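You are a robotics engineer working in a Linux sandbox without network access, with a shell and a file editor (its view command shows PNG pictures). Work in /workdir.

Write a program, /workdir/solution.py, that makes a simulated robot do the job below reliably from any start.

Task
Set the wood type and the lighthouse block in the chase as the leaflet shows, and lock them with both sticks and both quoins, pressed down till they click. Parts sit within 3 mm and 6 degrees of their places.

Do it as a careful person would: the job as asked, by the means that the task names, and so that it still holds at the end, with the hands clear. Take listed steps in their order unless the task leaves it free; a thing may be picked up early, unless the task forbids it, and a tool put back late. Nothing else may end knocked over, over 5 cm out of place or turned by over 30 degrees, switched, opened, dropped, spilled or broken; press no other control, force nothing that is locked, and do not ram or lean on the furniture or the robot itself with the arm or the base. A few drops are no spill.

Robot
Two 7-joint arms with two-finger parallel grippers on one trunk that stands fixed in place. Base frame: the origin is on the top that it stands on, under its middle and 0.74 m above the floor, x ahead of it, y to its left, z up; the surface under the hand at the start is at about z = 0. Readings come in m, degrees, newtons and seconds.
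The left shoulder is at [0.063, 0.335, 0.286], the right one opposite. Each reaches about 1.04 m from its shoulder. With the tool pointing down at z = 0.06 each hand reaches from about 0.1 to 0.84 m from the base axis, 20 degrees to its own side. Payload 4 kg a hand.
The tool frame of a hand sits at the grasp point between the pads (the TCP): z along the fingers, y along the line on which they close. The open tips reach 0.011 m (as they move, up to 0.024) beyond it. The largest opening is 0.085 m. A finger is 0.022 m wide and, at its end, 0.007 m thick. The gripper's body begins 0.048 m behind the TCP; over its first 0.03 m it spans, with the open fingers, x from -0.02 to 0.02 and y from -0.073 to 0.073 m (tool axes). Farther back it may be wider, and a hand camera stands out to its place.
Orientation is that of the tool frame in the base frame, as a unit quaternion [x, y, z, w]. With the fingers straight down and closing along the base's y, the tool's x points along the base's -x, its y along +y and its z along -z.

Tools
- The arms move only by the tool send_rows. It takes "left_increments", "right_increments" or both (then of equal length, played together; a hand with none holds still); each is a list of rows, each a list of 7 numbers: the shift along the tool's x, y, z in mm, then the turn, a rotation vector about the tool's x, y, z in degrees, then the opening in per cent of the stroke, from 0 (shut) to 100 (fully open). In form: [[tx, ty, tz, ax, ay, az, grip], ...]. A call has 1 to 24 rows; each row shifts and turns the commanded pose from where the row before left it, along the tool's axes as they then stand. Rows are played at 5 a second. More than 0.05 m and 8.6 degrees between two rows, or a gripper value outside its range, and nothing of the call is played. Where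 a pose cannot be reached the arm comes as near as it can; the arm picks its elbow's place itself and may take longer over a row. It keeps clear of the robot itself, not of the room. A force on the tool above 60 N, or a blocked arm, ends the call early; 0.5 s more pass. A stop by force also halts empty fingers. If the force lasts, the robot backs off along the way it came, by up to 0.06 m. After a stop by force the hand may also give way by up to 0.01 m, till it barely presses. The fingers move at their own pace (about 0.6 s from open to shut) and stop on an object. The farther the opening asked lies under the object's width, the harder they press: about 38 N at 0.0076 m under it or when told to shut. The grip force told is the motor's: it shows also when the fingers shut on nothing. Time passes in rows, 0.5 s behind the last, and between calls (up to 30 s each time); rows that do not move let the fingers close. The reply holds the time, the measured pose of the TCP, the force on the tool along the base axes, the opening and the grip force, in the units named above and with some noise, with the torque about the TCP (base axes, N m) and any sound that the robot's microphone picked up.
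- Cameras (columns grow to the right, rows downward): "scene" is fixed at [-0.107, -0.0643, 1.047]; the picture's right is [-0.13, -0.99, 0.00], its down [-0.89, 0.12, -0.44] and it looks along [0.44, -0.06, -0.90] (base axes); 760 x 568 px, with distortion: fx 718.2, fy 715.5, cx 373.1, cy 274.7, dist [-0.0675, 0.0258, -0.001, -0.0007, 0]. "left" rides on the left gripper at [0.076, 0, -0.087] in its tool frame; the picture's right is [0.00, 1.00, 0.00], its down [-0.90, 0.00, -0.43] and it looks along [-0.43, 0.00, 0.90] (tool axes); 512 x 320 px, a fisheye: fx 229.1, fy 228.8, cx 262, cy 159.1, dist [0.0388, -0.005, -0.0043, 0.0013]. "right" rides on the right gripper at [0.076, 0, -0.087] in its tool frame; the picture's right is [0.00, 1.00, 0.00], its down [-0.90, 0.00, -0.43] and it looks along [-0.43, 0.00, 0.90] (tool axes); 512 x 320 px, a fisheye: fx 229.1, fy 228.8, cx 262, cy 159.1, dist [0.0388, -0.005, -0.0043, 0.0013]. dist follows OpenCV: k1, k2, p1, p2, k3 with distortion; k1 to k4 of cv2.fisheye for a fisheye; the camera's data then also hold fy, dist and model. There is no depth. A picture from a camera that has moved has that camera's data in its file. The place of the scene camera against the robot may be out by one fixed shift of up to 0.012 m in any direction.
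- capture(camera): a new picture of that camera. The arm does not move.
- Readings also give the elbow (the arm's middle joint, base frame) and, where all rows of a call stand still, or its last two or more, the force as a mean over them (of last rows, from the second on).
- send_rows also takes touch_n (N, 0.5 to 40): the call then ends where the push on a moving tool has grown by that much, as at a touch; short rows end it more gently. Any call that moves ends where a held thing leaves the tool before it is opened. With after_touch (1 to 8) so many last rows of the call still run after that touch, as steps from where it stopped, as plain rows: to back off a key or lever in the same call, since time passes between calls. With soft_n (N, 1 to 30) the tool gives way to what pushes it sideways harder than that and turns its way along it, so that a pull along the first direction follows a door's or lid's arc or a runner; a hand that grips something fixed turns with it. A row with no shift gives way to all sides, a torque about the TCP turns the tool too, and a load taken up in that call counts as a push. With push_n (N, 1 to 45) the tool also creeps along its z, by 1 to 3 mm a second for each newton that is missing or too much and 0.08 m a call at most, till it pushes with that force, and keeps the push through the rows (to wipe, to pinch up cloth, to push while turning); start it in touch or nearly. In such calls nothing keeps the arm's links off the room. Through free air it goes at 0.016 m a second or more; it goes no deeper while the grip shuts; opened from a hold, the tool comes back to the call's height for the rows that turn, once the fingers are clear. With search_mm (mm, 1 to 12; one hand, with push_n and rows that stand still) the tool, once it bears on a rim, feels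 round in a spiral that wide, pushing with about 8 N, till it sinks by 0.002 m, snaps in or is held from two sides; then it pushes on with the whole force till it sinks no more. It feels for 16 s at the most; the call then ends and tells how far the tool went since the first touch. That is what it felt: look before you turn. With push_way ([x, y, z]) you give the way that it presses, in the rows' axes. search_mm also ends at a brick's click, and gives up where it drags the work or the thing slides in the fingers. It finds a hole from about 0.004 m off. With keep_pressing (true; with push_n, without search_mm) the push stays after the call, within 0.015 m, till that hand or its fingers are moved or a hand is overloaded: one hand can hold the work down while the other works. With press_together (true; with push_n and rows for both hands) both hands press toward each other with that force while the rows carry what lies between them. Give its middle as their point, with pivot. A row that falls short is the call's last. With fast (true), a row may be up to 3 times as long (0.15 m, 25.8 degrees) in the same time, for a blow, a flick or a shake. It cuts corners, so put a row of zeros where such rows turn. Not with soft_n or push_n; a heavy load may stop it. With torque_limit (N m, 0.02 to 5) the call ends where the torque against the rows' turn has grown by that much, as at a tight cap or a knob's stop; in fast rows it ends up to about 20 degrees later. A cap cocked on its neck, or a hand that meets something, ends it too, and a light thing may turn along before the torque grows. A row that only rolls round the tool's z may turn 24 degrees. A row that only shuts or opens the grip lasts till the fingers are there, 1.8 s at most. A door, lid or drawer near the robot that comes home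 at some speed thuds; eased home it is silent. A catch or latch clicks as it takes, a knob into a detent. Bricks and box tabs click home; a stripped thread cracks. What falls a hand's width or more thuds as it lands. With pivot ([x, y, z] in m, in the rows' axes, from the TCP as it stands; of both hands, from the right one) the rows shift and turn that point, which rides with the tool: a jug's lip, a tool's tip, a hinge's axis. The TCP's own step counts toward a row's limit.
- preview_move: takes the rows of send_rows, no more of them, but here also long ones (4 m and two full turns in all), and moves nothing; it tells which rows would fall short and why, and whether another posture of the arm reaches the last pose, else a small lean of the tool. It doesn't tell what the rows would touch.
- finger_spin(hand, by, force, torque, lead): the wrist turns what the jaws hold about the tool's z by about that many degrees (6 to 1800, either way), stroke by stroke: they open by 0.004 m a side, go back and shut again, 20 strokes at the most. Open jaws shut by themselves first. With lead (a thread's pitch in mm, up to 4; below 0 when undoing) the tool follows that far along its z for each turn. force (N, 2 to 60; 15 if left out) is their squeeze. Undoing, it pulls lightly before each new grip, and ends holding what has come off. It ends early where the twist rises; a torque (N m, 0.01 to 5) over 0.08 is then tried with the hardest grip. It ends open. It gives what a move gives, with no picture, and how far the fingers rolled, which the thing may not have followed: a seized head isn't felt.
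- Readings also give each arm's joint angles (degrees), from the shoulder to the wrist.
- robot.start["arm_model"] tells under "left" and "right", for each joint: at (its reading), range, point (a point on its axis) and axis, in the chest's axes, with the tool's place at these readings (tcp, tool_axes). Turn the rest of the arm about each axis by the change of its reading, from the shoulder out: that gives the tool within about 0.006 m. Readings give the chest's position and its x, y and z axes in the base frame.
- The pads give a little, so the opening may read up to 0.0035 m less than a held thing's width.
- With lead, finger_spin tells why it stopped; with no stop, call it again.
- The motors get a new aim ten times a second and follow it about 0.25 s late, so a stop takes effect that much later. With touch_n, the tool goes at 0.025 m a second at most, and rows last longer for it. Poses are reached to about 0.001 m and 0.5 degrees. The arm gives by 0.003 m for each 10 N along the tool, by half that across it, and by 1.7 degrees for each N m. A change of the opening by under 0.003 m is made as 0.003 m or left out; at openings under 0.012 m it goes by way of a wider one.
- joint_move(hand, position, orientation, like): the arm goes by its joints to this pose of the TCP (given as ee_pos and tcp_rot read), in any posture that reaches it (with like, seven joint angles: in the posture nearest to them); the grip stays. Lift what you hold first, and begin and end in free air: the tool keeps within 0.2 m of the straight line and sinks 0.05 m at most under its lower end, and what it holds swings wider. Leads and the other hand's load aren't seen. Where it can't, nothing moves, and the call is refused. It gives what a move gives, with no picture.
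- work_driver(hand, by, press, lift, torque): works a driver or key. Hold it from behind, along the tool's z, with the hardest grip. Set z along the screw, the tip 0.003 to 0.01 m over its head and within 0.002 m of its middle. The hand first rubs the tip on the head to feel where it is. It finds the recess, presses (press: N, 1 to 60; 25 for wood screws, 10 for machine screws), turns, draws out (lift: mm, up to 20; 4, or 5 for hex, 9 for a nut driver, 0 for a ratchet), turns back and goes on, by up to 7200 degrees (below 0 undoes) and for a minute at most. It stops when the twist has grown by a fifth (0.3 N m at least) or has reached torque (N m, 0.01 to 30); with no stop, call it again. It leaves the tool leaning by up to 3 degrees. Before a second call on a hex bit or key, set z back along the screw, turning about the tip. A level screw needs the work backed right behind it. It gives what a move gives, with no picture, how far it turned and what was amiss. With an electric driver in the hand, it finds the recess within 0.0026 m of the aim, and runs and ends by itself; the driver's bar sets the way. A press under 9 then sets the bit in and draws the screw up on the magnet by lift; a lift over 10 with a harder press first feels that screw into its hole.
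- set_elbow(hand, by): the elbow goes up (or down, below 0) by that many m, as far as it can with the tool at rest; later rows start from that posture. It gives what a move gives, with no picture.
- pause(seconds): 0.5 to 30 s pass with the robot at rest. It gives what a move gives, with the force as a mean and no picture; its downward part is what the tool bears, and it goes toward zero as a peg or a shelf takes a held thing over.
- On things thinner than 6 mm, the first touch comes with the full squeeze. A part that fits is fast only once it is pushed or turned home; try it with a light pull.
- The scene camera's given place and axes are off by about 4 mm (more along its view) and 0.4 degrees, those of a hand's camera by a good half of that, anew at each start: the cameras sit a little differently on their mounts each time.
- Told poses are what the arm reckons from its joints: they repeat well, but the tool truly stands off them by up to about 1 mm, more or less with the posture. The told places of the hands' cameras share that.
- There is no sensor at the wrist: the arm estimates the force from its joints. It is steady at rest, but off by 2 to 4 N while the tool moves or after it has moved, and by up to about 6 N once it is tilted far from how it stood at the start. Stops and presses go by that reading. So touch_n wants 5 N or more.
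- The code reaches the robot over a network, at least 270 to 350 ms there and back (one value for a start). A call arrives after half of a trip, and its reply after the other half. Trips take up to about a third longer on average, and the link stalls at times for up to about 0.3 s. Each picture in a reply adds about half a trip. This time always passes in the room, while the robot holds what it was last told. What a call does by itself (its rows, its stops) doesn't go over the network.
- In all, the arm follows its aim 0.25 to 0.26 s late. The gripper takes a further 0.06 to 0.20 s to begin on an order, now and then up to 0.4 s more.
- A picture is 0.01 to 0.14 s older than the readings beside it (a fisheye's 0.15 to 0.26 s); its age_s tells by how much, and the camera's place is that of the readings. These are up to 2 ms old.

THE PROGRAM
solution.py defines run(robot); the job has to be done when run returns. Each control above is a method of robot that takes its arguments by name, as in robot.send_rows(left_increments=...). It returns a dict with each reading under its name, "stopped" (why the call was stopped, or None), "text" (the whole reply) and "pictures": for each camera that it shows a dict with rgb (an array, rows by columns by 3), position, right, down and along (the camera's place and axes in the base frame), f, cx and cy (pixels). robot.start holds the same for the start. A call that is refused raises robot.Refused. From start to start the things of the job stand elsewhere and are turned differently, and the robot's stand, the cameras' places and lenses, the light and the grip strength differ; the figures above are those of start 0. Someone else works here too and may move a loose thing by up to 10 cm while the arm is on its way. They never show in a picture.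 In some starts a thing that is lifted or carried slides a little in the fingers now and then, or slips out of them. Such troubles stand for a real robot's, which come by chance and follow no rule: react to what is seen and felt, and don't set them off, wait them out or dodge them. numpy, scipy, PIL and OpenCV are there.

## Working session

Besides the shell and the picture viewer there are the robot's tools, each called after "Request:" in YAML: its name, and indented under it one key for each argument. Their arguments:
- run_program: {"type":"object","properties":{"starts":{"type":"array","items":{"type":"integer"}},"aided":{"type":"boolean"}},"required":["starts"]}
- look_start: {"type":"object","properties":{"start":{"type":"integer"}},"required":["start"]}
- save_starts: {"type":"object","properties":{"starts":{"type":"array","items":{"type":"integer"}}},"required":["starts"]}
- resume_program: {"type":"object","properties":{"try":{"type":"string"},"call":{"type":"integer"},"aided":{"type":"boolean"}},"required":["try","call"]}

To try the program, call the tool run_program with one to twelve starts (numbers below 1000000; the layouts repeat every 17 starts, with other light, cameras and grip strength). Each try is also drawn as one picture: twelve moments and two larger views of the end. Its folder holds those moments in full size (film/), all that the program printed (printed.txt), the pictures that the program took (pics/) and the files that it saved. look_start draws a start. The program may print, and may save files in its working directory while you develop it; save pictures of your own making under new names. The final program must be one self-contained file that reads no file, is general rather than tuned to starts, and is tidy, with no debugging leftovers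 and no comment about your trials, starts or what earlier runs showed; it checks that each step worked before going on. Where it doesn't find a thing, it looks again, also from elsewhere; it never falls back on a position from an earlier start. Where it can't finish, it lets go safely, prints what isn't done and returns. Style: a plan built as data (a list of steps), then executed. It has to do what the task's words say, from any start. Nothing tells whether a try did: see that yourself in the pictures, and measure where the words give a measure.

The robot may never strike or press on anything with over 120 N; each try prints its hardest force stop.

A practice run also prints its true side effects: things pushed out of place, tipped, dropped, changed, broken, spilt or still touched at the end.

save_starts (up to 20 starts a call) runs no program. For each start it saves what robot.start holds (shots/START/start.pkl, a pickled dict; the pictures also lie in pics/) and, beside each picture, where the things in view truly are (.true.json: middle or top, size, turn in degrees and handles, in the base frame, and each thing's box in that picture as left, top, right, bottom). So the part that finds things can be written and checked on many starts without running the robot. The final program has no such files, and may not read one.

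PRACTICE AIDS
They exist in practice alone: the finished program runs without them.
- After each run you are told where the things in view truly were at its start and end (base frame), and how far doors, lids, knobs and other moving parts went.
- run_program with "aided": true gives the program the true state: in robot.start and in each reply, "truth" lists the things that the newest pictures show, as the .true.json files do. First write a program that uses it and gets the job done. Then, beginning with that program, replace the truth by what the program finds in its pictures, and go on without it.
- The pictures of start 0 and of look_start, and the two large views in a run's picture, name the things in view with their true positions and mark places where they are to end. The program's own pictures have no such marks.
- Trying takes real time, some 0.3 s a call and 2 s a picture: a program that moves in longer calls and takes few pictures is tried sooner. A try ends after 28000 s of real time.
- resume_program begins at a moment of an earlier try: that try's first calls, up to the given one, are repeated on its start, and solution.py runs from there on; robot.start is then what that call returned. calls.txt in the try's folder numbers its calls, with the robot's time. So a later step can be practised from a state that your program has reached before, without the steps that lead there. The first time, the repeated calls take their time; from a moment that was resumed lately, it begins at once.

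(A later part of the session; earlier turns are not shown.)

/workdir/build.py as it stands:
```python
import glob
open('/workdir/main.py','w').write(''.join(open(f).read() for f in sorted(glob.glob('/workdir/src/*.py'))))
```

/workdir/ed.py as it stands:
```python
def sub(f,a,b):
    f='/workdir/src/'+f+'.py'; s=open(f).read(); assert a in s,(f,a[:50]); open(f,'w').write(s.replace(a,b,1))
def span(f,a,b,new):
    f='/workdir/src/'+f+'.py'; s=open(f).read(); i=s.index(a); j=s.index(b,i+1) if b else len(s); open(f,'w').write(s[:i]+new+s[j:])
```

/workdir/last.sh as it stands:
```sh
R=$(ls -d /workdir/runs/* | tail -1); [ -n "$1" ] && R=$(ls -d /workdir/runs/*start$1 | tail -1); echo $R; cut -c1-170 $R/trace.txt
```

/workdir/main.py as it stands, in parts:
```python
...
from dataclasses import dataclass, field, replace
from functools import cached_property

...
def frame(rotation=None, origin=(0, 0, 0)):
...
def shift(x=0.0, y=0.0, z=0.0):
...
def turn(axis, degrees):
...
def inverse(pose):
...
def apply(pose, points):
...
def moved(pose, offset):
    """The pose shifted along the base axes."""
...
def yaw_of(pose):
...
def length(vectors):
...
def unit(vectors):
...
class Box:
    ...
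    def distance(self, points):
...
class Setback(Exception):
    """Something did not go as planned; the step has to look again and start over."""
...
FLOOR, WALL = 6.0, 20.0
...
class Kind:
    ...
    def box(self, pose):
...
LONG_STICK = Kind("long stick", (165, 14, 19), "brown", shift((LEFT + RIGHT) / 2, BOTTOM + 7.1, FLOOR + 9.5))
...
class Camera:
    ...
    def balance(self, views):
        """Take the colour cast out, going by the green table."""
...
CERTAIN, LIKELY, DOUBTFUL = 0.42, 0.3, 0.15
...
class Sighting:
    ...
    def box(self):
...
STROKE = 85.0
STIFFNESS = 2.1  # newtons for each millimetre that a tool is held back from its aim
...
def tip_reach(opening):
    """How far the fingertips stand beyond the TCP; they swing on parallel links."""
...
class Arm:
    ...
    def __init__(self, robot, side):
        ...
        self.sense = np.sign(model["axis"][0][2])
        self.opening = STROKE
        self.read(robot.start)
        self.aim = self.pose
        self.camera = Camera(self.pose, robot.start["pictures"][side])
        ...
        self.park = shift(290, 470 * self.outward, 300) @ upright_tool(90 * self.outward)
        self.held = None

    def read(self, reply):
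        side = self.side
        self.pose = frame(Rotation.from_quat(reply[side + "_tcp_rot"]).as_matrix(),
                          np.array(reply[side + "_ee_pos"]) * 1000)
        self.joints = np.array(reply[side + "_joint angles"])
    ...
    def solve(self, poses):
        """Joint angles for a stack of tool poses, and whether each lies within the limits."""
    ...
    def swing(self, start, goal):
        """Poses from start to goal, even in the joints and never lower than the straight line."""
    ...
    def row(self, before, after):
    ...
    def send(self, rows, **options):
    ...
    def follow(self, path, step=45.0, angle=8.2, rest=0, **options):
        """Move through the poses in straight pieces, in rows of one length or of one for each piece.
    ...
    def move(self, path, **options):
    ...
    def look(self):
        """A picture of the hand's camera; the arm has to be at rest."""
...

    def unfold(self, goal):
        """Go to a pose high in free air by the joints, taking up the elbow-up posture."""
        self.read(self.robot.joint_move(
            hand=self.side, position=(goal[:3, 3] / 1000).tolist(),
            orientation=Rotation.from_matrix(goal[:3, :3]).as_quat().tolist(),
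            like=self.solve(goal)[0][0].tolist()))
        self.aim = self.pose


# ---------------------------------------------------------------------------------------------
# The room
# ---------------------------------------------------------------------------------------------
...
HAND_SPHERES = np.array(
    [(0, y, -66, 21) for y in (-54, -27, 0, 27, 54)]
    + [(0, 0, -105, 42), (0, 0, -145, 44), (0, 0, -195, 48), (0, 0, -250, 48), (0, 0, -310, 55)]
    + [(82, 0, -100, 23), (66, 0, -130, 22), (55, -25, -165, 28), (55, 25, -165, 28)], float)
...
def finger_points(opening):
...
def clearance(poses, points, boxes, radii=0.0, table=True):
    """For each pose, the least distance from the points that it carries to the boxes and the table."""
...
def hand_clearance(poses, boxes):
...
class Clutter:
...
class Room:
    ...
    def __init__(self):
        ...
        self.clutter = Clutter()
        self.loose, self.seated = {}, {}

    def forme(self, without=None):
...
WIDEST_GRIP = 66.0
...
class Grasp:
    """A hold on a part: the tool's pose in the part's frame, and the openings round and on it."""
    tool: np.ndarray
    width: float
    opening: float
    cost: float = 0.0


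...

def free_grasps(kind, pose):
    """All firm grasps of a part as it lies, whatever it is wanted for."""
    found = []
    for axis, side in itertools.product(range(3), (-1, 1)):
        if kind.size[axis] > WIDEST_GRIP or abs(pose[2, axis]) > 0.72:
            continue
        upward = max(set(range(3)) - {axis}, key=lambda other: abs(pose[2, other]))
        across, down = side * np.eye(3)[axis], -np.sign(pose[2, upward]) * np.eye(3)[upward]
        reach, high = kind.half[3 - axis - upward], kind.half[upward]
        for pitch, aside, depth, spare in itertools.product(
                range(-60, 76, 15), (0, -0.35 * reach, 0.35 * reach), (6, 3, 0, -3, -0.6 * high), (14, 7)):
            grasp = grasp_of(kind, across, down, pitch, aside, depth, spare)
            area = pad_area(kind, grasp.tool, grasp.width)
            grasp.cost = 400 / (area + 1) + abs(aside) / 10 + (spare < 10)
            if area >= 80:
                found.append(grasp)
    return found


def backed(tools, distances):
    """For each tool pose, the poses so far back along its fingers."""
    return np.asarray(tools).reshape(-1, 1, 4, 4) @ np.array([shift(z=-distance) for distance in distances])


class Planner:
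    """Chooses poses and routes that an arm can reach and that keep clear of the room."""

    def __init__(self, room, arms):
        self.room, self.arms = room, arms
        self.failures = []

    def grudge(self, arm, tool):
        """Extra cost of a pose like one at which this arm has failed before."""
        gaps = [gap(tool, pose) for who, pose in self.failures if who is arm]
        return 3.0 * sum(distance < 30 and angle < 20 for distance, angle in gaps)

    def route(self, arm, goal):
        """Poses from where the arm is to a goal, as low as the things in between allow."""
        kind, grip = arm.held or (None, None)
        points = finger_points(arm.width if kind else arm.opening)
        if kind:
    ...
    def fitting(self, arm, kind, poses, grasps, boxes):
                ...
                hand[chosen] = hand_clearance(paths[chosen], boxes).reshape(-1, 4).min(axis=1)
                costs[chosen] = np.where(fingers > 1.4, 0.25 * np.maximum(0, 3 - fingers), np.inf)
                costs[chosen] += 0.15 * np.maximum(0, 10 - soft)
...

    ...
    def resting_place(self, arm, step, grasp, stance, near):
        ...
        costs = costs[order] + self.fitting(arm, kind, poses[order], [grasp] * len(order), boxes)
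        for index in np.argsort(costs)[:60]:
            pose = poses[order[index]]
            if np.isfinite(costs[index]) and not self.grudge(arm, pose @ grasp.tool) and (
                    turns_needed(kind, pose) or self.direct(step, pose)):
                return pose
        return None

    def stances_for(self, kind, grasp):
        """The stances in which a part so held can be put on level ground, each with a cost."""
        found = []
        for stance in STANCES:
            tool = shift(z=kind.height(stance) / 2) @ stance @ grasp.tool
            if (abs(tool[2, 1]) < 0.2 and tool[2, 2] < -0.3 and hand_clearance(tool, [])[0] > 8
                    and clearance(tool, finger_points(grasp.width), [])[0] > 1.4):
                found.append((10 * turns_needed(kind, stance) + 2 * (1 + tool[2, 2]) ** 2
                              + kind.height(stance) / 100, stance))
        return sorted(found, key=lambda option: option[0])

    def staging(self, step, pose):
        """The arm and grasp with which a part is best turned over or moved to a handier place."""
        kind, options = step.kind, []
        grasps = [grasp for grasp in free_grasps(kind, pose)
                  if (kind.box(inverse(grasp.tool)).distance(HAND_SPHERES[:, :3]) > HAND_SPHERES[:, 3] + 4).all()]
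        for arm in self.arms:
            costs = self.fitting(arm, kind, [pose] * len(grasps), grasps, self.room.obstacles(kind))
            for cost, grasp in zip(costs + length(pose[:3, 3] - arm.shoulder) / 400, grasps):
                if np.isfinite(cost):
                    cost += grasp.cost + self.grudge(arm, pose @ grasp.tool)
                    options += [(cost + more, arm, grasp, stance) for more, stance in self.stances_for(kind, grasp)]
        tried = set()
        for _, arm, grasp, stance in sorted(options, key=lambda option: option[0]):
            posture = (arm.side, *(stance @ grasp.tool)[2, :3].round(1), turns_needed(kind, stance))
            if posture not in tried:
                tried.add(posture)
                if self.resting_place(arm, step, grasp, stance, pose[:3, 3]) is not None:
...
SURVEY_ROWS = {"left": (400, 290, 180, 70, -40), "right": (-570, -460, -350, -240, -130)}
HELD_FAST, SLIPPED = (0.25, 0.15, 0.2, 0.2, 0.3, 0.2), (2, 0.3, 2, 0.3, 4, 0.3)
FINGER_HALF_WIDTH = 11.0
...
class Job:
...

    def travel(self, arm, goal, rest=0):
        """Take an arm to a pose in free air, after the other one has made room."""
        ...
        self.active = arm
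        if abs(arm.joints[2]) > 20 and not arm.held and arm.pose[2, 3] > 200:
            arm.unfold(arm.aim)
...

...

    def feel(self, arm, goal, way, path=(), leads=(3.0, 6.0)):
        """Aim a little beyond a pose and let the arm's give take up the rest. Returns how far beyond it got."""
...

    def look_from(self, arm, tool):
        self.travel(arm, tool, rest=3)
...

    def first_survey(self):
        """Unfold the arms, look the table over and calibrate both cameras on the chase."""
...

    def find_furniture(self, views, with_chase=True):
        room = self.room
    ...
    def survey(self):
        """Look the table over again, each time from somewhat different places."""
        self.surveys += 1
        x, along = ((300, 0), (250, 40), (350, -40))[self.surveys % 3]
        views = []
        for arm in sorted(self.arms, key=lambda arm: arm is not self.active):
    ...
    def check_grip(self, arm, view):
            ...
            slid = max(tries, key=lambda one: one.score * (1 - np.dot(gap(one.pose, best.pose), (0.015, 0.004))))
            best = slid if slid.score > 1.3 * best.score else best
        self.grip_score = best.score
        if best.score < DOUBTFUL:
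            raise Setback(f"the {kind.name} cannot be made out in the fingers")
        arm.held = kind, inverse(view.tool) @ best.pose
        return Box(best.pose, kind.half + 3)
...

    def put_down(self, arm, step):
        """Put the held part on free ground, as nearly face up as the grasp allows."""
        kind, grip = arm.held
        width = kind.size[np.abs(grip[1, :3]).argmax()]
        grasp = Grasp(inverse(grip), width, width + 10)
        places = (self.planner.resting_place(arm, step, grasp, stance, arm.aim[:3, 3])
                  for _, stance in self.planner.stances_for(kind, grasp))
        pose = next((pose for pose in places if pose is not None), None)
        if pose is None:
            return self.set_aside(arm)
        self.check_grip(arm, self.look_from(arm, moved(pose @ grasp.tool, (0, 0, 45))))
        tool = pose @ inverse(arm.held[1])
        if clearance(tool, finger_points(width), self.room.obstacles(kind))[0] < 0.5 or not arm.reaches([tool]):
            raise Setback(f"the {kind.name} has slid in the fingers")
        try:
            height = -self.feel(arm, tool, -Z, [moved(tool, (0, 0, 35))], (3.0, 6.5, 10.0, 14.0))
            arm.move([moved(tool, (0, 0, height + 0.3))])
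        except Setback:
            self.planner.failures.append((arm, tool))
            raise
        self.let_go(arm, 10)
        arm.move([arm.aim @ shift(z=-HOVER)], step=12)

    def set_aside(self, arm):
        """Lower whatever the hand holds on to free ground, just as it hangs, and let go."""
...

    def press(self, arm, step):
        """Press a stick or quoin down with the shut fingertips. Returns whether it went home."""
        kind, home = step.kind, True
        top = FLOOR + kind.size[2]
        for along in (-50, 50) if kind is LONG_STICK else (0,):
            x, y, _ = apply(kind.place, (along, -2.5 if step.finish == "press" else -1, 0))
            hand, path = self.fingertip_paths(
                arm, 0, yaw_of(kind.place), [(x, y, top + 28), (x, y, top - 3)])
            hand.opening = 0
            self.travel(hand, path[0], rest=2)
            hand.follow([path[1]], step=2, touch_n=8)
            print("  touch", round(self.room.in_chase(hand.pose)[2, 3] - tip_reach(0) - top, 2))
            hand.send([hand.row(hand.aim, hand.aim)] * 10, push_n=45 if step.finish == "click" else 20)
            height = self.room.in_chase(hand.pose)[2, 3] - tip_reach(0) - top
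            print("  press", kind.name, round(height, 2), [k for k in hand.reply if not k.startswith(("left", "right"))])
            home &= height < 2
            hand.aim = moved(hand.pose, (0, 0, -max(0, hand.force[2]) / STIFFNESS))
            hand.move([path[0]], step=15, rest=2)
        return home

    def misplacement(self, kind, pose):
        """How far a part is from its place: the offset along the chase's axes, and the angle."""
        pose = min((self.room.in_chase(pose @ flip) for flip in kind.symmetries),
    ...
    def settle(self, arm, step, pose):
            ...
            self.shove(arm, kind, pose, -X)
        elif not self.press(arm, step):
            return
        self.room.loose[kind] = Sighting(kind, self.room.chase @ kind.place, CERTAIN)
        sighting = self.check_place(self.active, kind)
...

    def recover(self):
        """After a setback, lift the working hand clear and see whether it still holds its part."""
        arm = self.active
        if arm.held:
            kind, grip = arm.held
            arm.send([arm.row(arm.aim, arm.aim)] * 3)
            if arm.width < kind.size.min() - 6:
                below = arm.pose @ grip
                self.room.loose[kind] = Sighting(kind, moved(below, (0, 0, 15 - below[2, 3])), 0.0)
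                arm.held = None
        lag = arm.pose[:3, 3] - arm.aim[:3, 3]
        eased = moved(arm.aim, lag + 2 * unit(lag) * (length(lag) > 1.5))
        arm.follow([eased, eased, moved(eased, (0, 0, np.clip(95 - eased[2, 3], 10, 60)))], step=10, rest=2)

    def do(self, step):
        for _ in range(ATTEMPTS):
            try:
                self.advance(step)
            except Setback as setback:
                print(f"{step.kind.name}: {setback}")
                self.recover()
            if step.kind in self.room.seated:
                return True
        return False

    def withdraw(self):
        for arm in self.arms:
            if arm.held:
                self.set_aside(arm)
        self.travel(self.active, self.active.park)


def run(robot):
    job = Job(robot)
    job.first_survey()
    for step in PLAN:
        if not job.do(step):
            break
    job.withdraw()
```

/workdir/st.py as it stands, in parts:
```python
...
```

```bash
cd /workdir && python - <<'E'
from ed import *
span('f_plan','def free_grasps','def backed','''def free_grasps(kind, pose):
    """All firm grasps of a part as it lies, whatever it is wanted for."""
    found = []
    for axis, side in itertools.product(range(3), (-1, 1)):
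        if kind.size[axis] <= WIDEST_GRIP and abs(pose[2, axis]) <= 0.72:
            upward = max(set(range(3)) - {axis}, key=lambda other: abs(pose[2, other]))
            found += grasps_from(kind, axis, side, upward, np.sign(pose[2, upward]))
    return found


@cache
def grasps_from(kind, axis, side, upward, sense):
    """The firm grasps that close along one axis of a part and come from one of its sides."""
    across, down, found = side * np.eye(3)[axis], -sense * np.eye(3)[upward], []
    reach, high = kind.half[3 - axis - upward], kind.half[upward]
    for pitch, aside, depth, spare in itertools.product(
            range(-60, 76, 15), (0, -0.35 * reach, 0.35 * reach), (6, 3, 1.5, 0, -1.5, -3, -0.6 * high), (14, 7)):
        grasp = grasp_of(kind, across, down, pitch, aside, depth, spare)
        area = pad_area(kind, grasp.tool, grasp.width)
        grasp.cost = 400 / (area + 1) + abs(aside) / 10 + (spare < 10)
        hand = kind.box(inverse(grasp.tool)).distance(HAND_SPHERES[:, :3]) - HAND_SPHERES[:, 3]
        if area >= 80 and hand.min() > 4:
            found.append(grasp)
    return found


@cache
def stances_for(kind, grasp):
    """The stances in which a part so held can be put on level ground, each with a cost."""
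    found = []
    for stance in STANCES:
        tool = shift(z=kind.height(stance) / 2) @ stance @ grasp.tool
        if (abs(tool[2, 1]) < 0.2 and tool[2, 2] < -0.3 and hand_clearance(tool, [])[0] > 8
                and clearance(tool, finger_points(grasp.width), [])[0] > grasp.margin):
            found.append((10 * turns_needed(kind, stance) + 2 * (1 + tool[2, 2]) ** 2
                          + kind.height(stance) / 100, stance))
    return sorted(found, key=lambda option: option[0])


''')
sub('f_plan','''    """A hold on a part: the tool's pose in the part's frame, and the openings round and on it."""
    tool: np.ndarray
    width: float
    opening: float
    cost: float = 0.0
''','''    """A hold on a part: the tool's pose in the part's frame, the openings on and round it,
    and the room that the fingers must have."""
    tool: np.ndarray
    width: float
    opening: float
    cost: float = 0.0
    margin: float = 1.5
''')
sub('f_plan','''                costs[chosen] = np.where(fingers > 1.4, 0.25''','''                costs[chosen] = np.where(fingers > grasps[0].margin, 0.25''')
span('f_plan','''        for index in np.argsort(costs)[:60]:''',None,'''        for index in np.argsort(costs)[:60]:
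            pose = poses[order[index]]
            if np.isfinite(costs[index]) and not self.grudge(arm, pose @ grasp.tool) and (
                    self.can_turn(kind, pose) if turns_needed(kind, pose) else self.direct(step, pose)):
                return pose
        return None

    def can_turn(self, kind, pose):
        """Whether a hand can take a part from this pose so as to turn it nearer to face up."""
        turns = turns_needed(kind, pose)
        grasps = [grasp for grasp in free_grasps(kind, pose) if grasp.opening > grasp.width + 10
                  and any(turns_needed(kind, stance) < turns for _, stance in stances_for(kind, grasp))]
        return bool(grasps) and any(
            self.fitting(arm, kind, [pose] * len(grasps), grasps, self.room.obstacles(kind)).min() < 1.5
            for arm in self.arms)

    def staging(self, step, pose):
        """The arm and grasp with which a part is best turned over or moved to a handier place."""
        kind, options, grasps = step.kind, [], free_grasps(step.kind, pose)
        for arm in self.arms:
            costs = self.fitting(arm, kind, [pose] * len(grasps), grasps, self.room.obstacles(kind))
            for cost, grasp in zip(costs + length(pose[:3, 3] - arm.shoulder) / 400, grasps):
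                if np.isfinite(cost):
                    cost += grasp.cost + self.grudge(arm, pose @ grasp.tool)
                    options += [(cost + more, arm, grasp, stance) for more, stance in stances_for(kind, grasp)]
        tried = set()
        for _, arm, grasp, stance in sorted(options, key=lambda option: option[0]):
            posture = (arm.side, *(stance @ grasp.tool)[2, :3].round(1), turns_needed(kind, stance))
            if posture not in tried:
                tried.add(posture)
                if self.resting_place(arm, step, grasp, stance, pose[:3, 3]) is not None:
                    return arm, grasp
        raise Setback(f"no hand can get at the {kind.name}")
''')
sub('a_geom','from functools import cached_property','from functools import cache, cached_property')
span('h_job','    def put_down','    def set_aside','''    def put_down(self, arm, step):
        """Put the held part on free ground, as nearly face up as the grasp allows."""
        kind, grip = arm.held
        width = kind.size[np.abs(grip[1, :3]).argmax()]
        grasp = Grasp(inverse(grip), width, width + 10, margin=-1.0)
        places = (self.planner.resting_place(arm, step, grasp, stance, arm.aim[:3, 3])
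                  for _, stance in stances_for(kind, grasp))
        pose = next((pose for pose in places if pose is not None), None)
        if pose is None:
            return self.set_aside(arm)
        tool = pose @ grasp.tool
        self.travel(arm, moved(tool, (0, 0, 35)))
        try:
            height = -self.feel(arm, tool, -Z, leads=(3.0, 6.5, 10.0, 14.0), early=25)
            arm.move([moved(tool, (0, 0, height + 0.3))])
        except Setback:
            self.planner.failures.append((arm, tool))
            raise
        self.let_go(arm, 10)
        arm.move([arm.aim @ shift(z=-HOVER)], step=12)

''')
span('h_job','    def feel','    def look_from','''    def feel(self, arm, goal, way, path=(), leads=(3.0, 6.0), early=3.5):
        """Aim a little beyond a pose and let the arm's give take up the rest. Returns how far beyond it got."""
        for lead in leads:
            stopped = arm.follow([*path, moved(goal, lead * way)], step=3.0, angle=1.5, touch_n=17)
            beyond, path = (arm.pose[:3, 3] - goal[:3, 3]) @ way, ()
            print("  felt", np.round(way, 1), lead, round(beyond, 1))
            if beyond < -early or stopped and (beyond > lead - 1.5 or "left the tool" in stopped):
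                raise Setback(f"something is in the way of the {arm.side} hand")
            if beyond < lead - 1.5:
                return beyond
        raise Setback(f"the {arm.side} hand did not meet what it felt for")

''')
sub('h_job','best = slid if slid.score > 1.3 * best.score else best','best = slid if slid.score > max(1.4 * best.score, 0.36) else best')
sub('h_job','''        if best.score < DOUBTFUL:
            raise Setback(f"the {kind.name} cannot be made out in the fingers")
''','')
E
python build.py; python - <<'E'
from st import *
job=load('/workdir/runs/011_start0/state_457.pkl'); P=job.planner; room=job.room
for step in PLAN[10:]:
  kind=step.kind
  for fl in (np.eye(4),turn(X,180),turn(X,-90)):
    pose=room.loose[kind].pose@fl; pose[2,3]=9+kind.height(pose)/2
    print(kind.name,pose[:3,2],'turns',turns_needed(kind,pose))
    for it in range(5):
        t=time.time()
        d=P.direct(step,pose)
        if d: print('   direct',d[0].side); break
        arm,g=P.staging(step,pose)
        g2=Grasp(g.tool,g.width,g.width+10,margin=-1)
        new=next(p for p in (P.resting_place(arm,step,g2,st,pose[:3,3]) for _,st in stances_for(kind,g2)) if p is not None)
        print('  ',arm.side,'w',g.width,'area',pad_area(kind,g.tool,g.width),'tz %.2f -> %.2f'%((pose@g.tool)[2,2],(new@g.tool)[2,2]),new[:3,3],new[:3,2],'%.1fs'%(time.time()-t)); pose=new
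E
```

```text
long quoin [ 1.  -0.2 -0. ] turns 1
   right w 56.0 area 116.0 tz -0.87 -> -0.50 [ 370. -360.   20.] [0. 0. 1.] 1.5s
   direct right
long quoin [-1.   0.2  0. ] turns 1
   right w 22.0 area 192.0 tz -0.97 -> -0.97 [ 330. -340.   16.] [0. 1. 0.] 1.4s
   right w 56.0 area 116.0 tz -0.87 -> -0.50 [ 370. -360.   20.] [0. 0. 1.] 0.4s
   direct right
long quoin [0. 0. 1.] turns 0
   direct left
short quoin [0.2 1.  0. ] turns 1
   right w 40.0 area 116.0 tz -0.87 -> -0.50 [ 370. -420.   20.] [0. 0. 1.] 1.2s
   direct right
short quoin [-0.2 -1.  -0. ] turns 1
   right w 40.0 area 116.0 tz -0.87 -> -0.50 [ 370. -420.   20.] [0. 0. 1.] 1.3s
   direct right
short quoin [-0. -0.  1.] turns 0
   direct right
```

```bash
cd /workdir && sed -i '/main.ATTEMPTS=3/d' solution.py && cat solution.py
```

```text
import sys; sys.path.insert(0,'/workdir')
import devrun, main, numpy as np
from main import *
def prep(job):
    job.views=[]
    for a,t,r in zip(job.arms,([.85,.47,-2.47],[1.52,.6,-3.58]),([-.15,.08,.06],[-.16,-.04,-.02])): a.camera.mount=twisted(np.r_[t,r])
def run(robot):
    devrun.resume(robot,'/workdir/runs/010_start0/state_457.pkl')
```

Request:
resume_program:
  try: "010_start0"
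  call: 457
  aided: true

```text
start 0: the program ran to its end; ended at 1355 s after 93 calls; force stops 0; side effects: none; picture: runs/012_start0/film.png
truly, at the start (base frame, m): iron chase middle [0.345, -0.117, 0.01], turned -105.0 degrees; letter w block middle [0.284, 0.27, 0.021], turned -59.0 degrees; letter o block middle [0.388, 0.138, 0.021], turned -91.0 degrees; letter l block middle [0.443, 0.176, 0.021], turned 26.0 degrees; letter e block middle [0.471, 0.269, 0.012], turned 67.0 degrees; letter d block middle [0.35, 0.288, 0.021], turned 153.0 degrees; letter i block middle [0.206, 0.164, 0.021], turned -169.0 degrees; letter t block middle [0.258, 0.127, 0.021], turned -75.0 degrees; lighthouse block middle [0.4, -0.338, 0.021], turned 90.0 degrees; short stick middle [0.417, -0.507, 0.019], turned 118.0 degrees; long stick middle [0.286, -0.496, 0.019], turned -38.0 degrees; short quoin middle [0.43, -0.416, 0.016], turned -101.0 degrees; long quoin middle [0.297, -0.321, 0.016], turned -104.0 degrees; forme leaflet middle [0.588, -0.147, 0.133], turned -89.0 degrees; furniture board middle [0.34, -0.4, 0.005], turned -90.0 degrees; type board middle [0.322, 0.185, 0.005], turned -85.0 degrees
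truly, at the end (base frame, m): iron chase middle [0.345, -0.117, 0.01], turned -105.0 degrees; letter w block middle [0.397, -0.06, 0.018], turned -105.0 degrees; letter o block middle [0.388, -0.094, 0.018], turned 75.0 degrees; letter l block middle [0.381, -0.12, 0.018], turned -105.0 degrees; letter e block middle [0.357, -0.041, 0.018], turned -105.0 degrees; letter d block middle [0.35, -0.066, 0.018], turned -105.0 degrees; letter i block middle [0.344, -0.087, 0.018], turned 75.0 degrees; letter t block middle [0.339, -0.107, 0.018], turned -105.0 degrees; lighthouse block middle [0.349, -0.152, 0.018], turned -105.0 degrees; short stick middle [0.34, -0.186, 0.016], turned -15.0 degrees; long stick middle [0.309, -0.101, 0.016], turned 75.0 degrees; short quoin middle [0.336, -0.202, 0.017], turned 75.0 degrees; long quoin middle [0.297, -0.091, 0.017], turned 75.0 degrees; blue t-shirt middle [0.331, 0.438, 0.032], its own corners (two of the hem, then the upper outer ends) [[0.335, 0.359, 0.001], [0.327, 0.431, 0.001], [0.429, 0.487, 0.001], [0.254, 0.383, 0.001]], the middle of its top edge [0.353, 0.522, 0.005], 21% lying open; furniture board middle [0.34, -0.4, 0.005], turned -90.0 degrees; yellow cloth middle [0.327, -0.725, 0.021], its own corners [[0.269, -0.7, 0.001], [0.299, -0.81, 0.001], [0.358, -0.815, 0.001], [0.422, -0.613, 0.002]], 27% lying open
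calls 94 t 257 cpu 10
```

```bash
cd /workdir && bash last.sh; python slip.py 012
```

```text
/workdir/runs/012_start0
457-462 inspect lq 0.68 [ 296. -322.   16.] lean 0 turns 1
462-467 pick right w 22.1/22.0 tz -0.97
  felt [-0. -0. -1.] 3.0 -0.0
467-472 put_down 
472-476 inspect lq 0.72 [ 332. -341.   16.] lean 0 turns 1
476-481 pick right w 56.0/56.0 tz -0.87
  felt [-0. -0. -1.] 3.0 1.3
481-486 put_down 
486-488 inspect lq 0.57 [ 369. -340.   20.] lean 0 turns 0
488-493 pick right w 14.1/14.0 tz -1.00
   grip 0.42 [ 0.3 -0.   4.2] [-0.   0.4  0. ]
   chase 0.79 [-0.5 -0. ] yaw 0.17
  felt [ 0.  0. -1.] 3.0 -0.3
  felt [ 1.  -0.3  0. ] 3.0 2.3
  felt [ 1.  -0.3  0. ] 6.0 2.6
  felt [0.3 1.  0. ] 3.0 0.3
493-504 insert 
  touch 0.61
  press long quoin -0.19 ['stopped', 'text', 't', 'chest position', 'chest axes', 'truth', 'pictures']
504-508 press True
   chase 0.84 [1.1 0.2] yaw 0.13
  home? long quoin [-0.6 -0.5  0. ] 0.0 0.72
457-510 do lq True t=144
510-514 inspect sq 0.67 [ 430. -417.   17.] lean 1 turns 1
514-520 pick right w 40.0/40.0 tz -0.87
  felt [-0. -0. -1.] 3.0 1.2
520-525 put_down 
525-527 inspect sq 0.47 [ 369. -340.   20.] lean 0 turns 0
527-532 pick right w 14.1/14.0 tz -1.00
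   grip 0.35 [-0.1 -0.  -0. ] [-0.   0.1 -0. ]
   chase 0.78 [-1.3  0.4] yaw 0.04
  felt [ 0.  0. -1.] 3.0 -0.1
  felt [0.3 1.  0. ] 3.0 2.6
  felt [0.3 1.  0. ] 6.0 3.5
  felt [-1.   0.3 -0. ] 3.0 0.4
532-543 insert 
  touch 1.17
  press short quoin -0.33 ['stopped', 'text', 't', 'chest position', 'chest axes', 'heard', 'truth', 'pictures']
543-547 press True
   chase 0.70 [ 0.4 -0.6] yaw -0.40
  home? short quoin [ 0.5  0.3 -0. ] 0.0 0.63
510-549 do sq True t=254
467 long quoin true-believed [ 0.8  0.0 -0.3] extent -0.1 tilt 90 tz -0.97 z84 F1
481 long quoin true-believed [ 0.5 -0.5 -0.4] extent -0.0 tilt 90 tz -0.87 z79 F1
493 long quoin true-believed [ 0.9 -0.6  0.5] extent -0.1 tilt 0 tz -1.00 z92 F2
494 long quoin true-believed [0.3 0.5 4.7] extent 0.8 tilt 1 tz -1.00 z92 F2
497 long quoin true-believed [0.6 0.9 1.0] extent 0.9 tilt 2 tz -1.00 z74 F3
501 long quoin true-believed [ 0.5 -2.2 -0.3] extent -0.2 tilt 7 tz -0.99 z61 F3
520 short quoin true-believed [ 1.6 -0.3  0.2] extent -0.3 tilt 90 tz -0.87 z83 F1
532 short quoin true-believed [ 0.6  0.0 -0.4] extent -0.1 tilt 0 tz -1.00 z93 F2
540 short quoin true-believed [ 0.2  3.9 -0.6] extent 0.1 tilt 10 tz -0.98 z57 F9
```

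View /workdir/runs/012_start0/film.png

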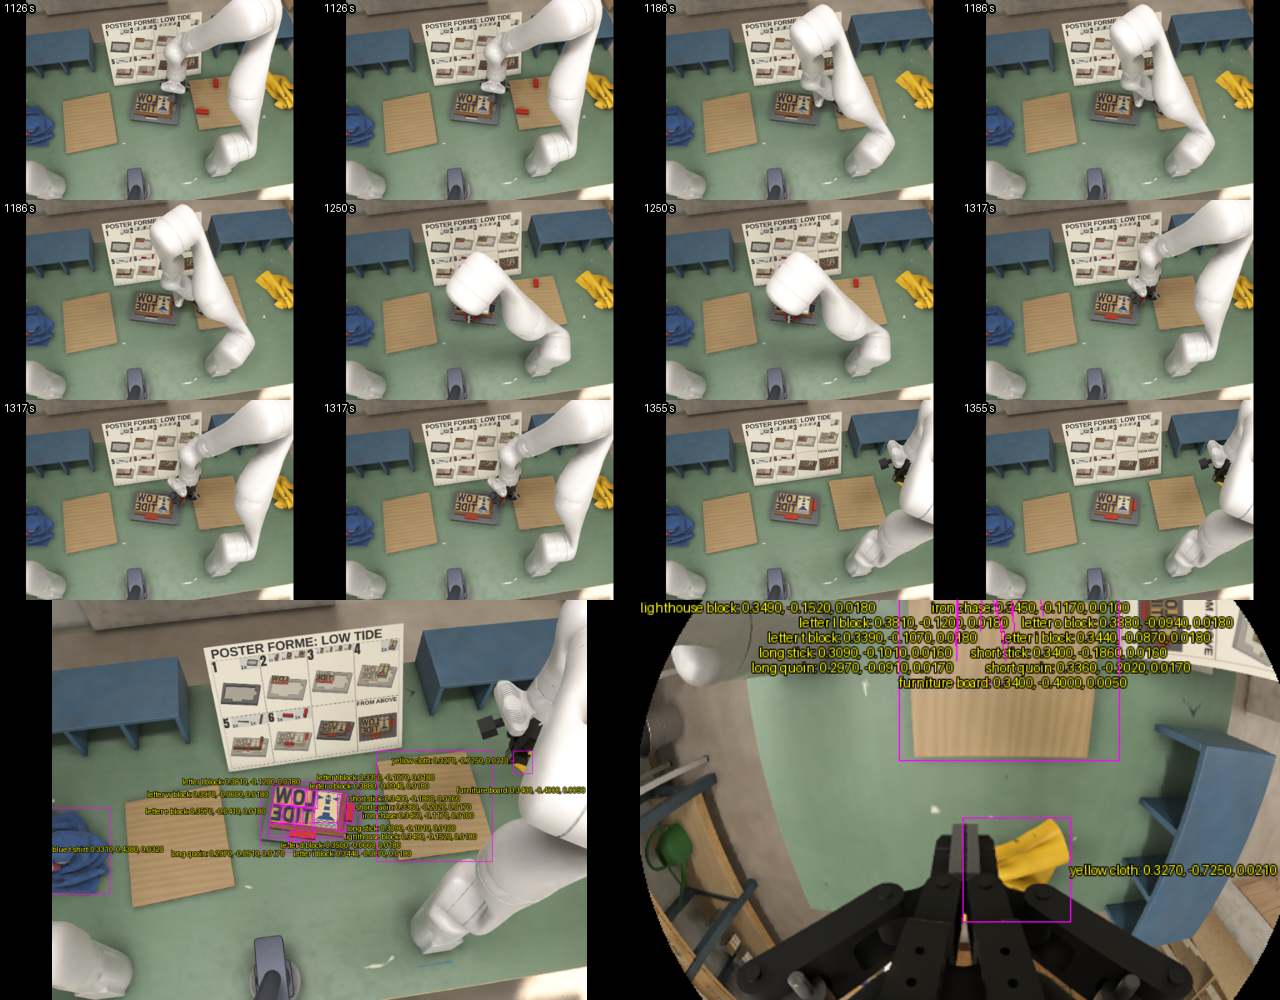

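```bash
cd /workdir && python - <<'E'
import pickle,glob
for f in sorted(glob.glob('/workdir/runs/0[01]*/log.pkl')):
    L=pickle.load(open(f,'rb'));B=L[0][1].get('base',0)
    for i,(n,k,r) in enumerate(L):
        if 'heard' in r: print(f[14:24],i+B,n,{a:b for a,b in k.items() if 'incr' not in a},r['heard'])
E
python lg.py 012 494 510; python lg.py 012 534 549; python tr.py 012 quoin 501 502 503 504 505 506 507 508  541 542 543 544 545 546 547
```

```text
494 r 24 tip [ -8.2 -59.4  67.4] part [ 5.6 -7.0 47.7] y0 zx [-0.0  0.1] w14.1 F [-0.5  1.8 -1.4]  
495 r 3 tip [ -8.2 -59.4  67.5] part [ 5.6 -7.0 47.8] y0 zx [-0.0  0.1] w14.1 F [-0.3  1.8 -1.3]  
496 capture
497 r 3 tip [ -8.6 -58.0  50.1] part [ 5.4 -5.6 26.1] y-0 zx [-0.4  0.0] w14.1 F [-1.6  2.2 -0.9]  
498 r 6 tip [ -9.8 -58.0  38.3] part [ 4.3 -5.6 14.3] y0 zx [-0.1  0.1] w14.1 F [-1.8  0.0 10.6] touch=17 
499 r 6 tip [ -8.6 -50.2  39.1] part [ 5.4  2.2 14.8] y0 zx [-0.4 -0.2] w14.1 F [ 0.1 -0.4 -0.1] touch=17 
500 r 1 tip [ -8.6 -50.1  39.2] part [ 5.4  2.3 14.9] y0 zx [-0.3 -0.5] w14.1 F [ 0.5 -4.0  1.1] touch=17 
501 r 9 tip [-16.6 -51.1  36.7] part [-1.6 -1.3 12.7] y0 zx [ 7.0 -0.3] w14.1 F [ 2.4 -1.7  1.2] touch=17 
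502 r 8 tip [-14.4 -51.4  32.4] part [-0.2 -1.6  8.1] y0 zx [-0.5 -0.2] w14.1 F [ 0.1 -1.3  1.6] touch=17 
503 r 1 tip [-15.0 -50.2  32.3]  y0 zx [-0.5 -0.2] w20.0 F [-0.6  1.5 -1.5]  
504 r 6 tip [-14.3 -50.3  77.0]  y0 zx [-0.6 -0.3] w20.0 F [-1.0  2.0 -1.2]  
505 r 6 tip [-12.4 -53.7  55.5]  y0 zx [ 0.0 -0.2] w0.0 F [-0.5  2.3 -0.0]  
506 r 16 tip [-12.7 -53.4  28.6]  y0 zx [ 0.0 -0.2] w0.0 F [-0.5  3.2 -0.4] touch=8 stopped in row 16 heard: snap
507 r 10 tip [-13.3 -53.0  27.8]  y0 zx [-0.3 -0.4] w0.0 F [ 4.4 -1.8 43.5] push_=45 
508 r 6 tip [-12.9 -54.2  60.4]  y-0 zx [0.4 0.3] w0.0 F [-0.3  1.9 -0.6]  
509 r 7 tip [-48.9 -56.0  66.0]  y5 zx [-0.1  0.2] w0.0 F [-0.0  1.6 -0.9]  
510 capture
534 r 13 tip [90.0 18.5 67.7] part [ 6.2  4.6 48.0] y-90 zx [-0.0  0.3] w14.1 F [-0.0  0.9 -1.5]  
535 capture
536 r 3 tip [89.6 18.0 46.3] part [ 5.8  4.1 26.6] y-90 zx [-0.0  0.3] w14.1 F [ 0.0  0.7 -1.6]  
537 r 6 tip [89.3 19.1 33.8] part [ 5.5  5.3 14.1] y-90 zx [-0.0  0.3] w14.1 F [-1.0  0.8  7.5] touch=17 
538 r 5 tip [81.2 19.3 35.3] part [-2.6  5.5 15.5] y-90 zx [0.1 0.3] w14.1 F [ 1.0  2.0 -0.6] touch=17 
539 r 2 tip [80.5 18.8 35.4] part [-3.3  4.9 15.6] y-90 zx [0.5 0.3] w14.1 F [ 4.8  2.1 -0.2] touch=17 
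540 r 11 tip [81.4 10.8 33.3] part [ 1.1 -2.6 13.5] y-90 zx [ 0.5 10.4] w14.1 F [5.2 7.8 0.5] touch=17 
541 r 10 tip [81.7 12.9 28.2] part [ 1.5 -0.5  8.3] y-90 zx [0.3 0.0] w14.1 F [4.8 0.7 1.9] touch=17 
542 r 1 tip [81.9 12.9 28.4]  y-90 zx [0.5 0.0] w20.0 F [-0.4  0.1  0.1]  
543 r 6 tip [79.6 13.6 72.9]  y-90 zx [-0.1 -0.0] w20.0 F [ 0.4  1.6 -0.8]  
544 r 6 tip [84.4 13.5 55.5]  y-90 zx [-0.1 -0.1] w0.0 F [-0.2  1.4 -0.1]  
545 r 16 tip [84.1 14.2 29.2]  y-90 zx [-0.1 -0.0] w0.0 F [-0.8  1.4  0.9] touch=8 stopped in row 16
546 r 10 tip [84.2 14.4 27.7]  y-90 zx [-0.0  0.2] w0.0 F [ 4.2 -3.8 43.3] push_=45  heard: snap
547 r 6 tip [85.0 13.3 61.4]  y-90 zx [-0.1 -0.0] w0.0 F [-0.5  1.1 -0.2]  
548 r 7 tip [86.9 49.2 65.6]  y-95 zx [ 0.4 -0.4] w0.0 F [-0.3  0.4 -1.4]  
549 capture
501 short quoin [182.7 146.5  -1.0] y4 t90 h9-23 | long quoin [-1.1  0.9 13.0] y0 t7 h15-44
502 short quoin [182.7 146.5  -1.0] y4 t90 h9-23 | long quoin [-0.2  1.2  8.0] y0 t0 h14-36
503 short quoin [182.7 146.5  -1.0] y4 t90 h9-23 | long quoin [ 0.3 -0.7  1.0] y0 t0 h7-29
504 short quoin [182.7 146.5  -1.0] y4 t90 h9-23 | long quoin [ 0.3 -0.7  1.0] y0 t0 h7-29
505 short quoin [182.7 146.5  -1.0] y4 t90 h9-23 | long quoin [ 0.3 -0.7  1.0] y0 t0 h7-29
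506 short quoin [182.7 146.5  -1.0] y4 t90 h9-23 | long quoin [ 0.3 -0.7  0.0] y0 t0 h6-28
507 short quoin [182.7 146.5  -1.0] y4 t90 h9-23 | long quoin [ 0.3 -0.7  0.0] y0 t0 h6-28
508 short quoin [182.7 146.5  -1.0] y4 t90 h9-23 | long quoin [ 0.3 -0.7  0.0] y0 t0 h6-28
541 short quoin [-2.0 -1.6  9.0] y-0 t0 h15-37 | long quoin [ 0.4 -1.3  0.0] y-0 t0 h6-28
542 short quoin [ 0.8 -0.8  1.0] y-0 t0 h7-29 | long quoin [ 0.4 -1.3  0.0] y-0 t0 h6-28
543 short quoin [ 0.8 -0.8  1.0] y-0 t0 h7-29 | long quoin [ 0.4 -1.3  0.0] y-0 t0 h6-28
544 short quoin [ 0.8 -0.8  1.0] y-0 t0 h7-29 | long quoin [ 0.4 -1.3  0.0] y-0 t0 h6-28
545 short quoin [-0.1 -1.1  1.0] y-0 t0 h7-29 | long quoin [ 0.4 -1.3  0.0] y-0 t0 h6-28
546 short quoin [ 0.8 -0.8  0.0] y-0 t0 h6-28 | long quoin [ 0.4 -1.3  0.0] y-0 t0 h6-28
547 short quoin [ 0.8 -0.8  0.0] y-0 t0 h6-28 | long quoin [ 0.4 -1.3  0.0] y-0 t0 h6-28Traceback (most recent call last):
  File "<stdin>", line 3, in <module>
KeyError: 1
```

```bash
cd /workdir && python - <<'E'
import pickle,glob
for f in sorted(glob.glob('/workdir/runs/0[01]*/log.pkl')):
    L=pickle.load(open(f,'rb'))
    if not isinstance(L,list) or not isinstance(L[0],tuple): continue
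    B=L[0][1].get('base',0)
    for i,(n,k,r) in enumerate(L):
        if 'heard' in r: print(f[14:24],i+B,n,{a:b for a,b in k.items() if 'incr' not in a},r['heard'])
E
bash last.sh | head -0; cat runs/010_start0/trace.txt | cut -c1-120; python tr.py 010 stick $(seq 420 3 456); ls runs/012_start0/ runs/012_start0/film
```

```text
012_start0 506 send_rows {'touch_n': 8} snap
012_start0 546 send_rows {'push_n': 45} snap
404-406 inspect ls 0.66 [ 286. -497.   18.] lean 0 turns 0
406-411 pick right w 14.1/14.0 tz -1.00
   grip 0.57 [0.1 0.  0. ] [ 0.  -0.  -0.1]
   chase 0.85 [0.8 0.2] yaw -0.06
  felt [ 0.  0. -1.] 3.0 -0.1
  felt [ 1.  -0.3  0. ] 3.0 0.9
  felt [0.3 1.  0. ] 3.0 2.3
  felt [0.3 1.  0. ] 6.0 2.7
411-422 insert 
  touch -0.44 and): the force on the tool changed by as much as was asked; the commanded pose now lies on the row's line
  press long stick -0.54 ['stopped', 'text', 't', 'chest position', 'chest axes', 'truth', 'pictures']
  touch -0.33 and): the force on the tool changed by as much as was asked; the commanded pose now lies on the row's line
  press long stick -0.43 ['stopped', 'text', 't', 'chest position', 'chest axes', 'truth', 'pictures']
422-430 press True
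   chase 0.77 [-0.7 -0. ] yaw -0.05
  home? long stick [0.  0.4 0. ] 0.1 0.37
404-432 do ls True t=69
432-434 inspect ss 0.55 [ 417. -508.   18.] lean 0 turns 0
434-439 pick right w 14.1/14.0 tz -1.00
   grip 0.45 [-0.2 -0.  -0. ] [-0.  -0.  -0.1]
   chase 0.78 [-1.1  0.3] yaw 0.20
  felt [ 0.  0. -1.] 3.0 0.1
  felt [0.3 1.  0. ] 3.0 2.0
  felt [0.3 1.  0. ] 6.0 2.5
  felt [-1.   0.3 -0. ] 3.0 1.1
439-451 insert 
  touch -0.12 and): the force on the tool changed by as much as was asked; the commanded pose now lies on the row's line
  press short stick -0.32 ['stopped', 'text', 't', 'chest position', 'chest axes', 'truth', 'pictures']
451-455 press True
   chase 0.77 [ 0.6 -0.5] yaw -0.32
  home? short stick [-1.4 -0.5  0. ] 0.3 0.68
432-457 do ss True t=132
457-459 inspect lq 0.65 [ 296. -322.   16.] lean 0 turns 1
459-465 pick right w 56.0/56.0 tz -0.86
   grip 0.35 [-5.4  0.   5.9] [-0.1  3.2  0.1]
  felt [-0. -0. -1.] 3.0 2.3
  felt [-0. -0. -1.] 6.0 5.1
465-470 put_down SETBACK
long quoin: the right hand did not meet what it felt for
   grip 0.40 [-0. -0. -0.] [-0.   0.1  0. ]
  felt [-0. -0. -1.] 3.0 2.8
  felt [-0. -0. -1.] 6.0 5.8
472-477 put_down SETBACK
long quoin: the right hand did not meet what it felt for
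   grip 0.41 [0. 0. 0.] [-0.  0.  0.]
  felt [-0. -0. -1.] 3.0 2.6
  felt [-0. -0. -1.] 6.0 5.8
479-484 put_down SETBACK
long quoin: the right hand did not meet what it felt for
457-486 do lq False t=217
486-491 set_aside 
420 short stick [286.3 157.8   3.5] y43 t0 h9-28 | long stick [-2.1  0.1 11.5] y0 t1 h17-37
423 short stick [286.3 157.8   3.5] y43 t0 h9-28 | long stick [-2.1  0.1  0.5] y0 t0 h6-25
426 short stick [286.3 157.8   3.5] y43 t0 h9-28 | long stick [-2.1  0.1  0.5] y0 t0 h6-25
429 short stick [286.3 157.8   3.5] y43 t0 h9-28 | long stick [-2.1  0.1 -0.5] y0 t0 h6-25
432 short stick [286.3 157.8   3.5] y43 t0 h9-28 | long stick [-2.1  0.1  0.5] y0 t0 h6-25
435 short stick [286.8 158.1   3.5] y43 t0 h9-28
438 short stick [286.8 158.1   3.5] y43 t1 h9-28
441 short stick [ 5.6  3.1 48.5] y0 t1 h54-74
444 short stick [ 6.5  3.5 26.5] y-0 t1 h33-52 | long stick [-0.4 -0.2  0.5] y-0 t0 h6-25
447 short stick [-1.8  3.3 16.5] y-0 t1 h22-41 | long stick [-0.4 -0.2  0.5] y-0 t0 h6-25
450 short stick [-1.7 -0.8  0.5] y-0 t0 h6-25 | long stick [-0.1 -1.2  0.5] y-0 t0 h6-25
453 short stick [-1.7 -0.8 -0.5] y-0 t0 h6-25 | long stick [-0.1 -1.2  0.5] y-0 t0 h6-25
456 short stick [-1.7 -0.8  0.5] y-0 t0 h6-25 | long stick [-0.1 -1.2  0.5] y-0 t0 h6-25
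runs/012_start0/:
calls.txt
film
film.png
log.pkl
pics
printed.txt
solution.py
state_457.pkl
state_510.pkl
trace.txt

runs/012_start0/film:
00_1126s.png
01_1126s.png
02_1186s.png
03_1186s.png
04_1186s.png
05_1250s.png
06_1250s.png
07_1317s.png
08_1317s.png
09_1317s.png
10_1355s.png
11_1355s.png
```

```bash
cd /workdir
python - <<'E'
from ed import *
sub('d_arm','''        self.held = None

    def read(self, reply):
        side = self.side
''','''        self.held = None

    def read(self, reply):
        side = self.side
        self.clicks += str(reply.get("heard")).count("snap")
''')
sub('d_arm','''        self.opening = STROKE
        self.read''','''        self.opening = STROKE
        self.clicks = 0
        self.read''')
span('d_arm','    def unfold',None,'''    def unfold(self, goal):
        """Go to a pose high in free air by the joints, taking up the elbow-up posture."""
        try:
            self.read(self.robot.joint_move(
                hand=self.side, position=(goal[:3, 3] / 1000).tolist(),
                orientation=Rotation.from_matrix(goal[:3, :3]).as_quat().tolist(),
                like=self.solve(goal)[0][0].tolist()))
        except self.robot.Refused as refusal:
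            raise Setback(f"the {self.side} arm cannot take up its posture: {refusal}")
        self.aim = self.pose
''')
span('h_job','    def press','    def misplacement','''    def press(self, arm, step):
        """Press a stick down, or a quoin till it clicks, with the shut fingertips. Returns whether it went home."""
        kind, heights = step.kind, []
        top, to_click = FLOOR + kind.size[2], step.finish == "click"
        for share in (0, -0.4, 0.4) if to_click else (-0.6, 0.6) if kind is LONG_STICK else (0,):
            x, y, _ = apply(kind.place, (share * kind.half[0], -1 if to_click else -2.5, 0))
            arm, (above, below) = self.fingertip_paths(
                arm, 0, yaw_of(kind.place), [(x, y, top + 28), (x, y, top - 3)])
            arm.opening, clicks = 0, arm.clicks
            self.travel(arm, above, rest=2)
            arm.follow([below], step=2, touch_n=8)
            arm.send([arm.row(arm.aim, arm.aim)] * 10, push_n=45 if to_click else 25)
            heights.append(self.room.in_chase(arm.pose)[2, 3] - tip_reach(0) - top)
            print("  press", kind.name, round(heights[-1], 2), arm.clicks - clicks)
            arm.aim = moved(arm.pose, (0, 0, -max(0, arm.force[2]) / STIFFNESS))
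            arm.move([above], step=15, rest=2)
            if to_click and arm.clicks > clicks:
                self.room.locked.add(kind)
                return True
        return not to_click and max(heights) < 2

''')
sub('h_job','''        elif not self.press(arm, step):
            return
''','''        elif kind not in self.room.locked and not self.press(arm, step):
            raise Setback(f"the {kind.name} does not go home")
''')
sub('e_room','''        self.loose, self.seated = {}, {}
''','''        self.loose, self.seated, self.locked = {}, {}, set()
''')
span('h_job','    def first_survey','    def find_furniture','''    def unfold(self):
        """Raise both hands and bring the arms into their working posture."""
        for arm in self.arms:
            arm.move([moved(arm.aim, (-30, 0, 40)), frame(arm.aim[:3, :3], (340, 330 * arm.outward, 360))])
            arm.unfold(arm.park)

    def first_survey(self):
        """Look the table over from high up and calibrate both cameras on the chase."""
        x, along = SURVEY_SHIFTS[self.surveys % len(SURVEY_SHIFTS)]
        self.surveys += 1
        views = []
        for arm in self.arms:
            self.make_room(arm)
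            own = []
            for y in SURVEY_ROWS[arm.side]:
                arm.move(arm.swing(arm.aim, looking_at((x, y + along, 0), 295, 90 * arm.outward, 14)), rest=2)
                own.append(arm.look())
            arm.camera.balance(own)
            arm.move(arm.swing(arm.aim, arm.park))
            self.active = None
            views += own
        self.find_furniture(views)
        for arm in self.arms[::-1]:
            self.calibrate_camera(arm)
        self.find_furniture(views, with_chase=False)
        self.find_loose(views)

''')
sub('h_job','''        self.surveys += 1
        x, along = ((300, 0), (250, 40), (350, -40))[self.surveys % 3]
''','''        x, along = SURVEY_SHIFTS[self.surveys % len(SURVEY_SHIFTS)]
        self.surveys += 1
''')
sub('h_job','HELD_FAST, SLIPPED','SURVEY_SHIFTS = ((300, 0), (270, 40), (320, -40))\nHELD_FAST, SLIPPED')
span('h_job','    def travel','        if abs(arm.joints[2])','''    def make_room(self, arm):
        """Park the other arm, if it is out."""
        if self.active not in (None, arm):
            self.active.move(self.planner.route(self.active, self.active.park))
        self.active = arm

    def travel(self, arm, goal, rest=0):
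        """Take an arm to a pose in free air."""
        self.make_room(arm)
''')
span('h_job','    def recover',None,'''    def recover(self):
        """After a setback, lift the working hand clear and see whether it still holds its part."""
        arm = self.active
        if arm is None:
            return
        if arm.held:
            kind, grip = arm.held
            arm.send([arm.row(arm.aim, arm.aim)] * 3)
            if arm.width < kind.size.min() - 6:
                below = arm.pose @ grip
                self.room.loose[kind] = Sighting(kind, moved(below, (0, 0, 15 - below[2, 3])), 0.0)
                arm.held = None
        lag = arm.pose[:3, 3] - arm.aim[:3, 3]
        eased = moved(arm.aim, lag + 2 * unit(lag) * (length(lag) > 1.5))
        arm.follow([eased, eased, moved(eased, (0, 0, np.clip(95 - eased[2, 3], 10, 60)))], step=10, rest=2)

    def persist(self, action, attempts):
        """Repeat an action till it reports success, recovering from setbacks. Returns whether it did."""
        for _ in range(attempts):
            try:
                if action() is not False:
                    return True
            except Setback as setback:
                print(f"Setback: {setback}.")
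                self.recover()
        return False

    def do(self, step):
        def advance():
            self.advance(step)
            return step.kind in self.room.seated

        return self.persist(advance, ATTEMPTS)

    def withdraw(self):
        """Put down whatever is still held and take the hands away."""
        for arm in self.arms:
            if arm.held:
                self.set_aside(arm)
        if self.active:
            self.travel(self.active, self.active.park)


def run(robot):
    job = Job(robot)
    if job.persist(job.unfold, 2) and job.persist(job.first_survey, 4):
        for step in PLAN:
            if not job.do(step):
                break
    job.persist(job.withdraw, 3)
    undone = [step.kind.name for step in PLAN if step.kind not in job.room.seated]
    print("Not done: " + ", ".join(undone) + "." if undone else "The forme is set and locked.")
''')
E
python build.py; cat > solution.py <<'E'
import sys; sys.path.insert(0,'/workdir')
import devrun
def run(robot):
    devrun.run(robot)
E
cat build.py; grep -n "main.print" devrun.py
```

```text
import glob
open('/workdir/main.py','w').write(''.join(open(f).read() for f in sorted(glob.glob('/workdir/src/*.py'))))
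50:    main.print=lambda *a:(log(*a),str(a[0]).startswith('  ') or print(str(a[0])[:70]))
```

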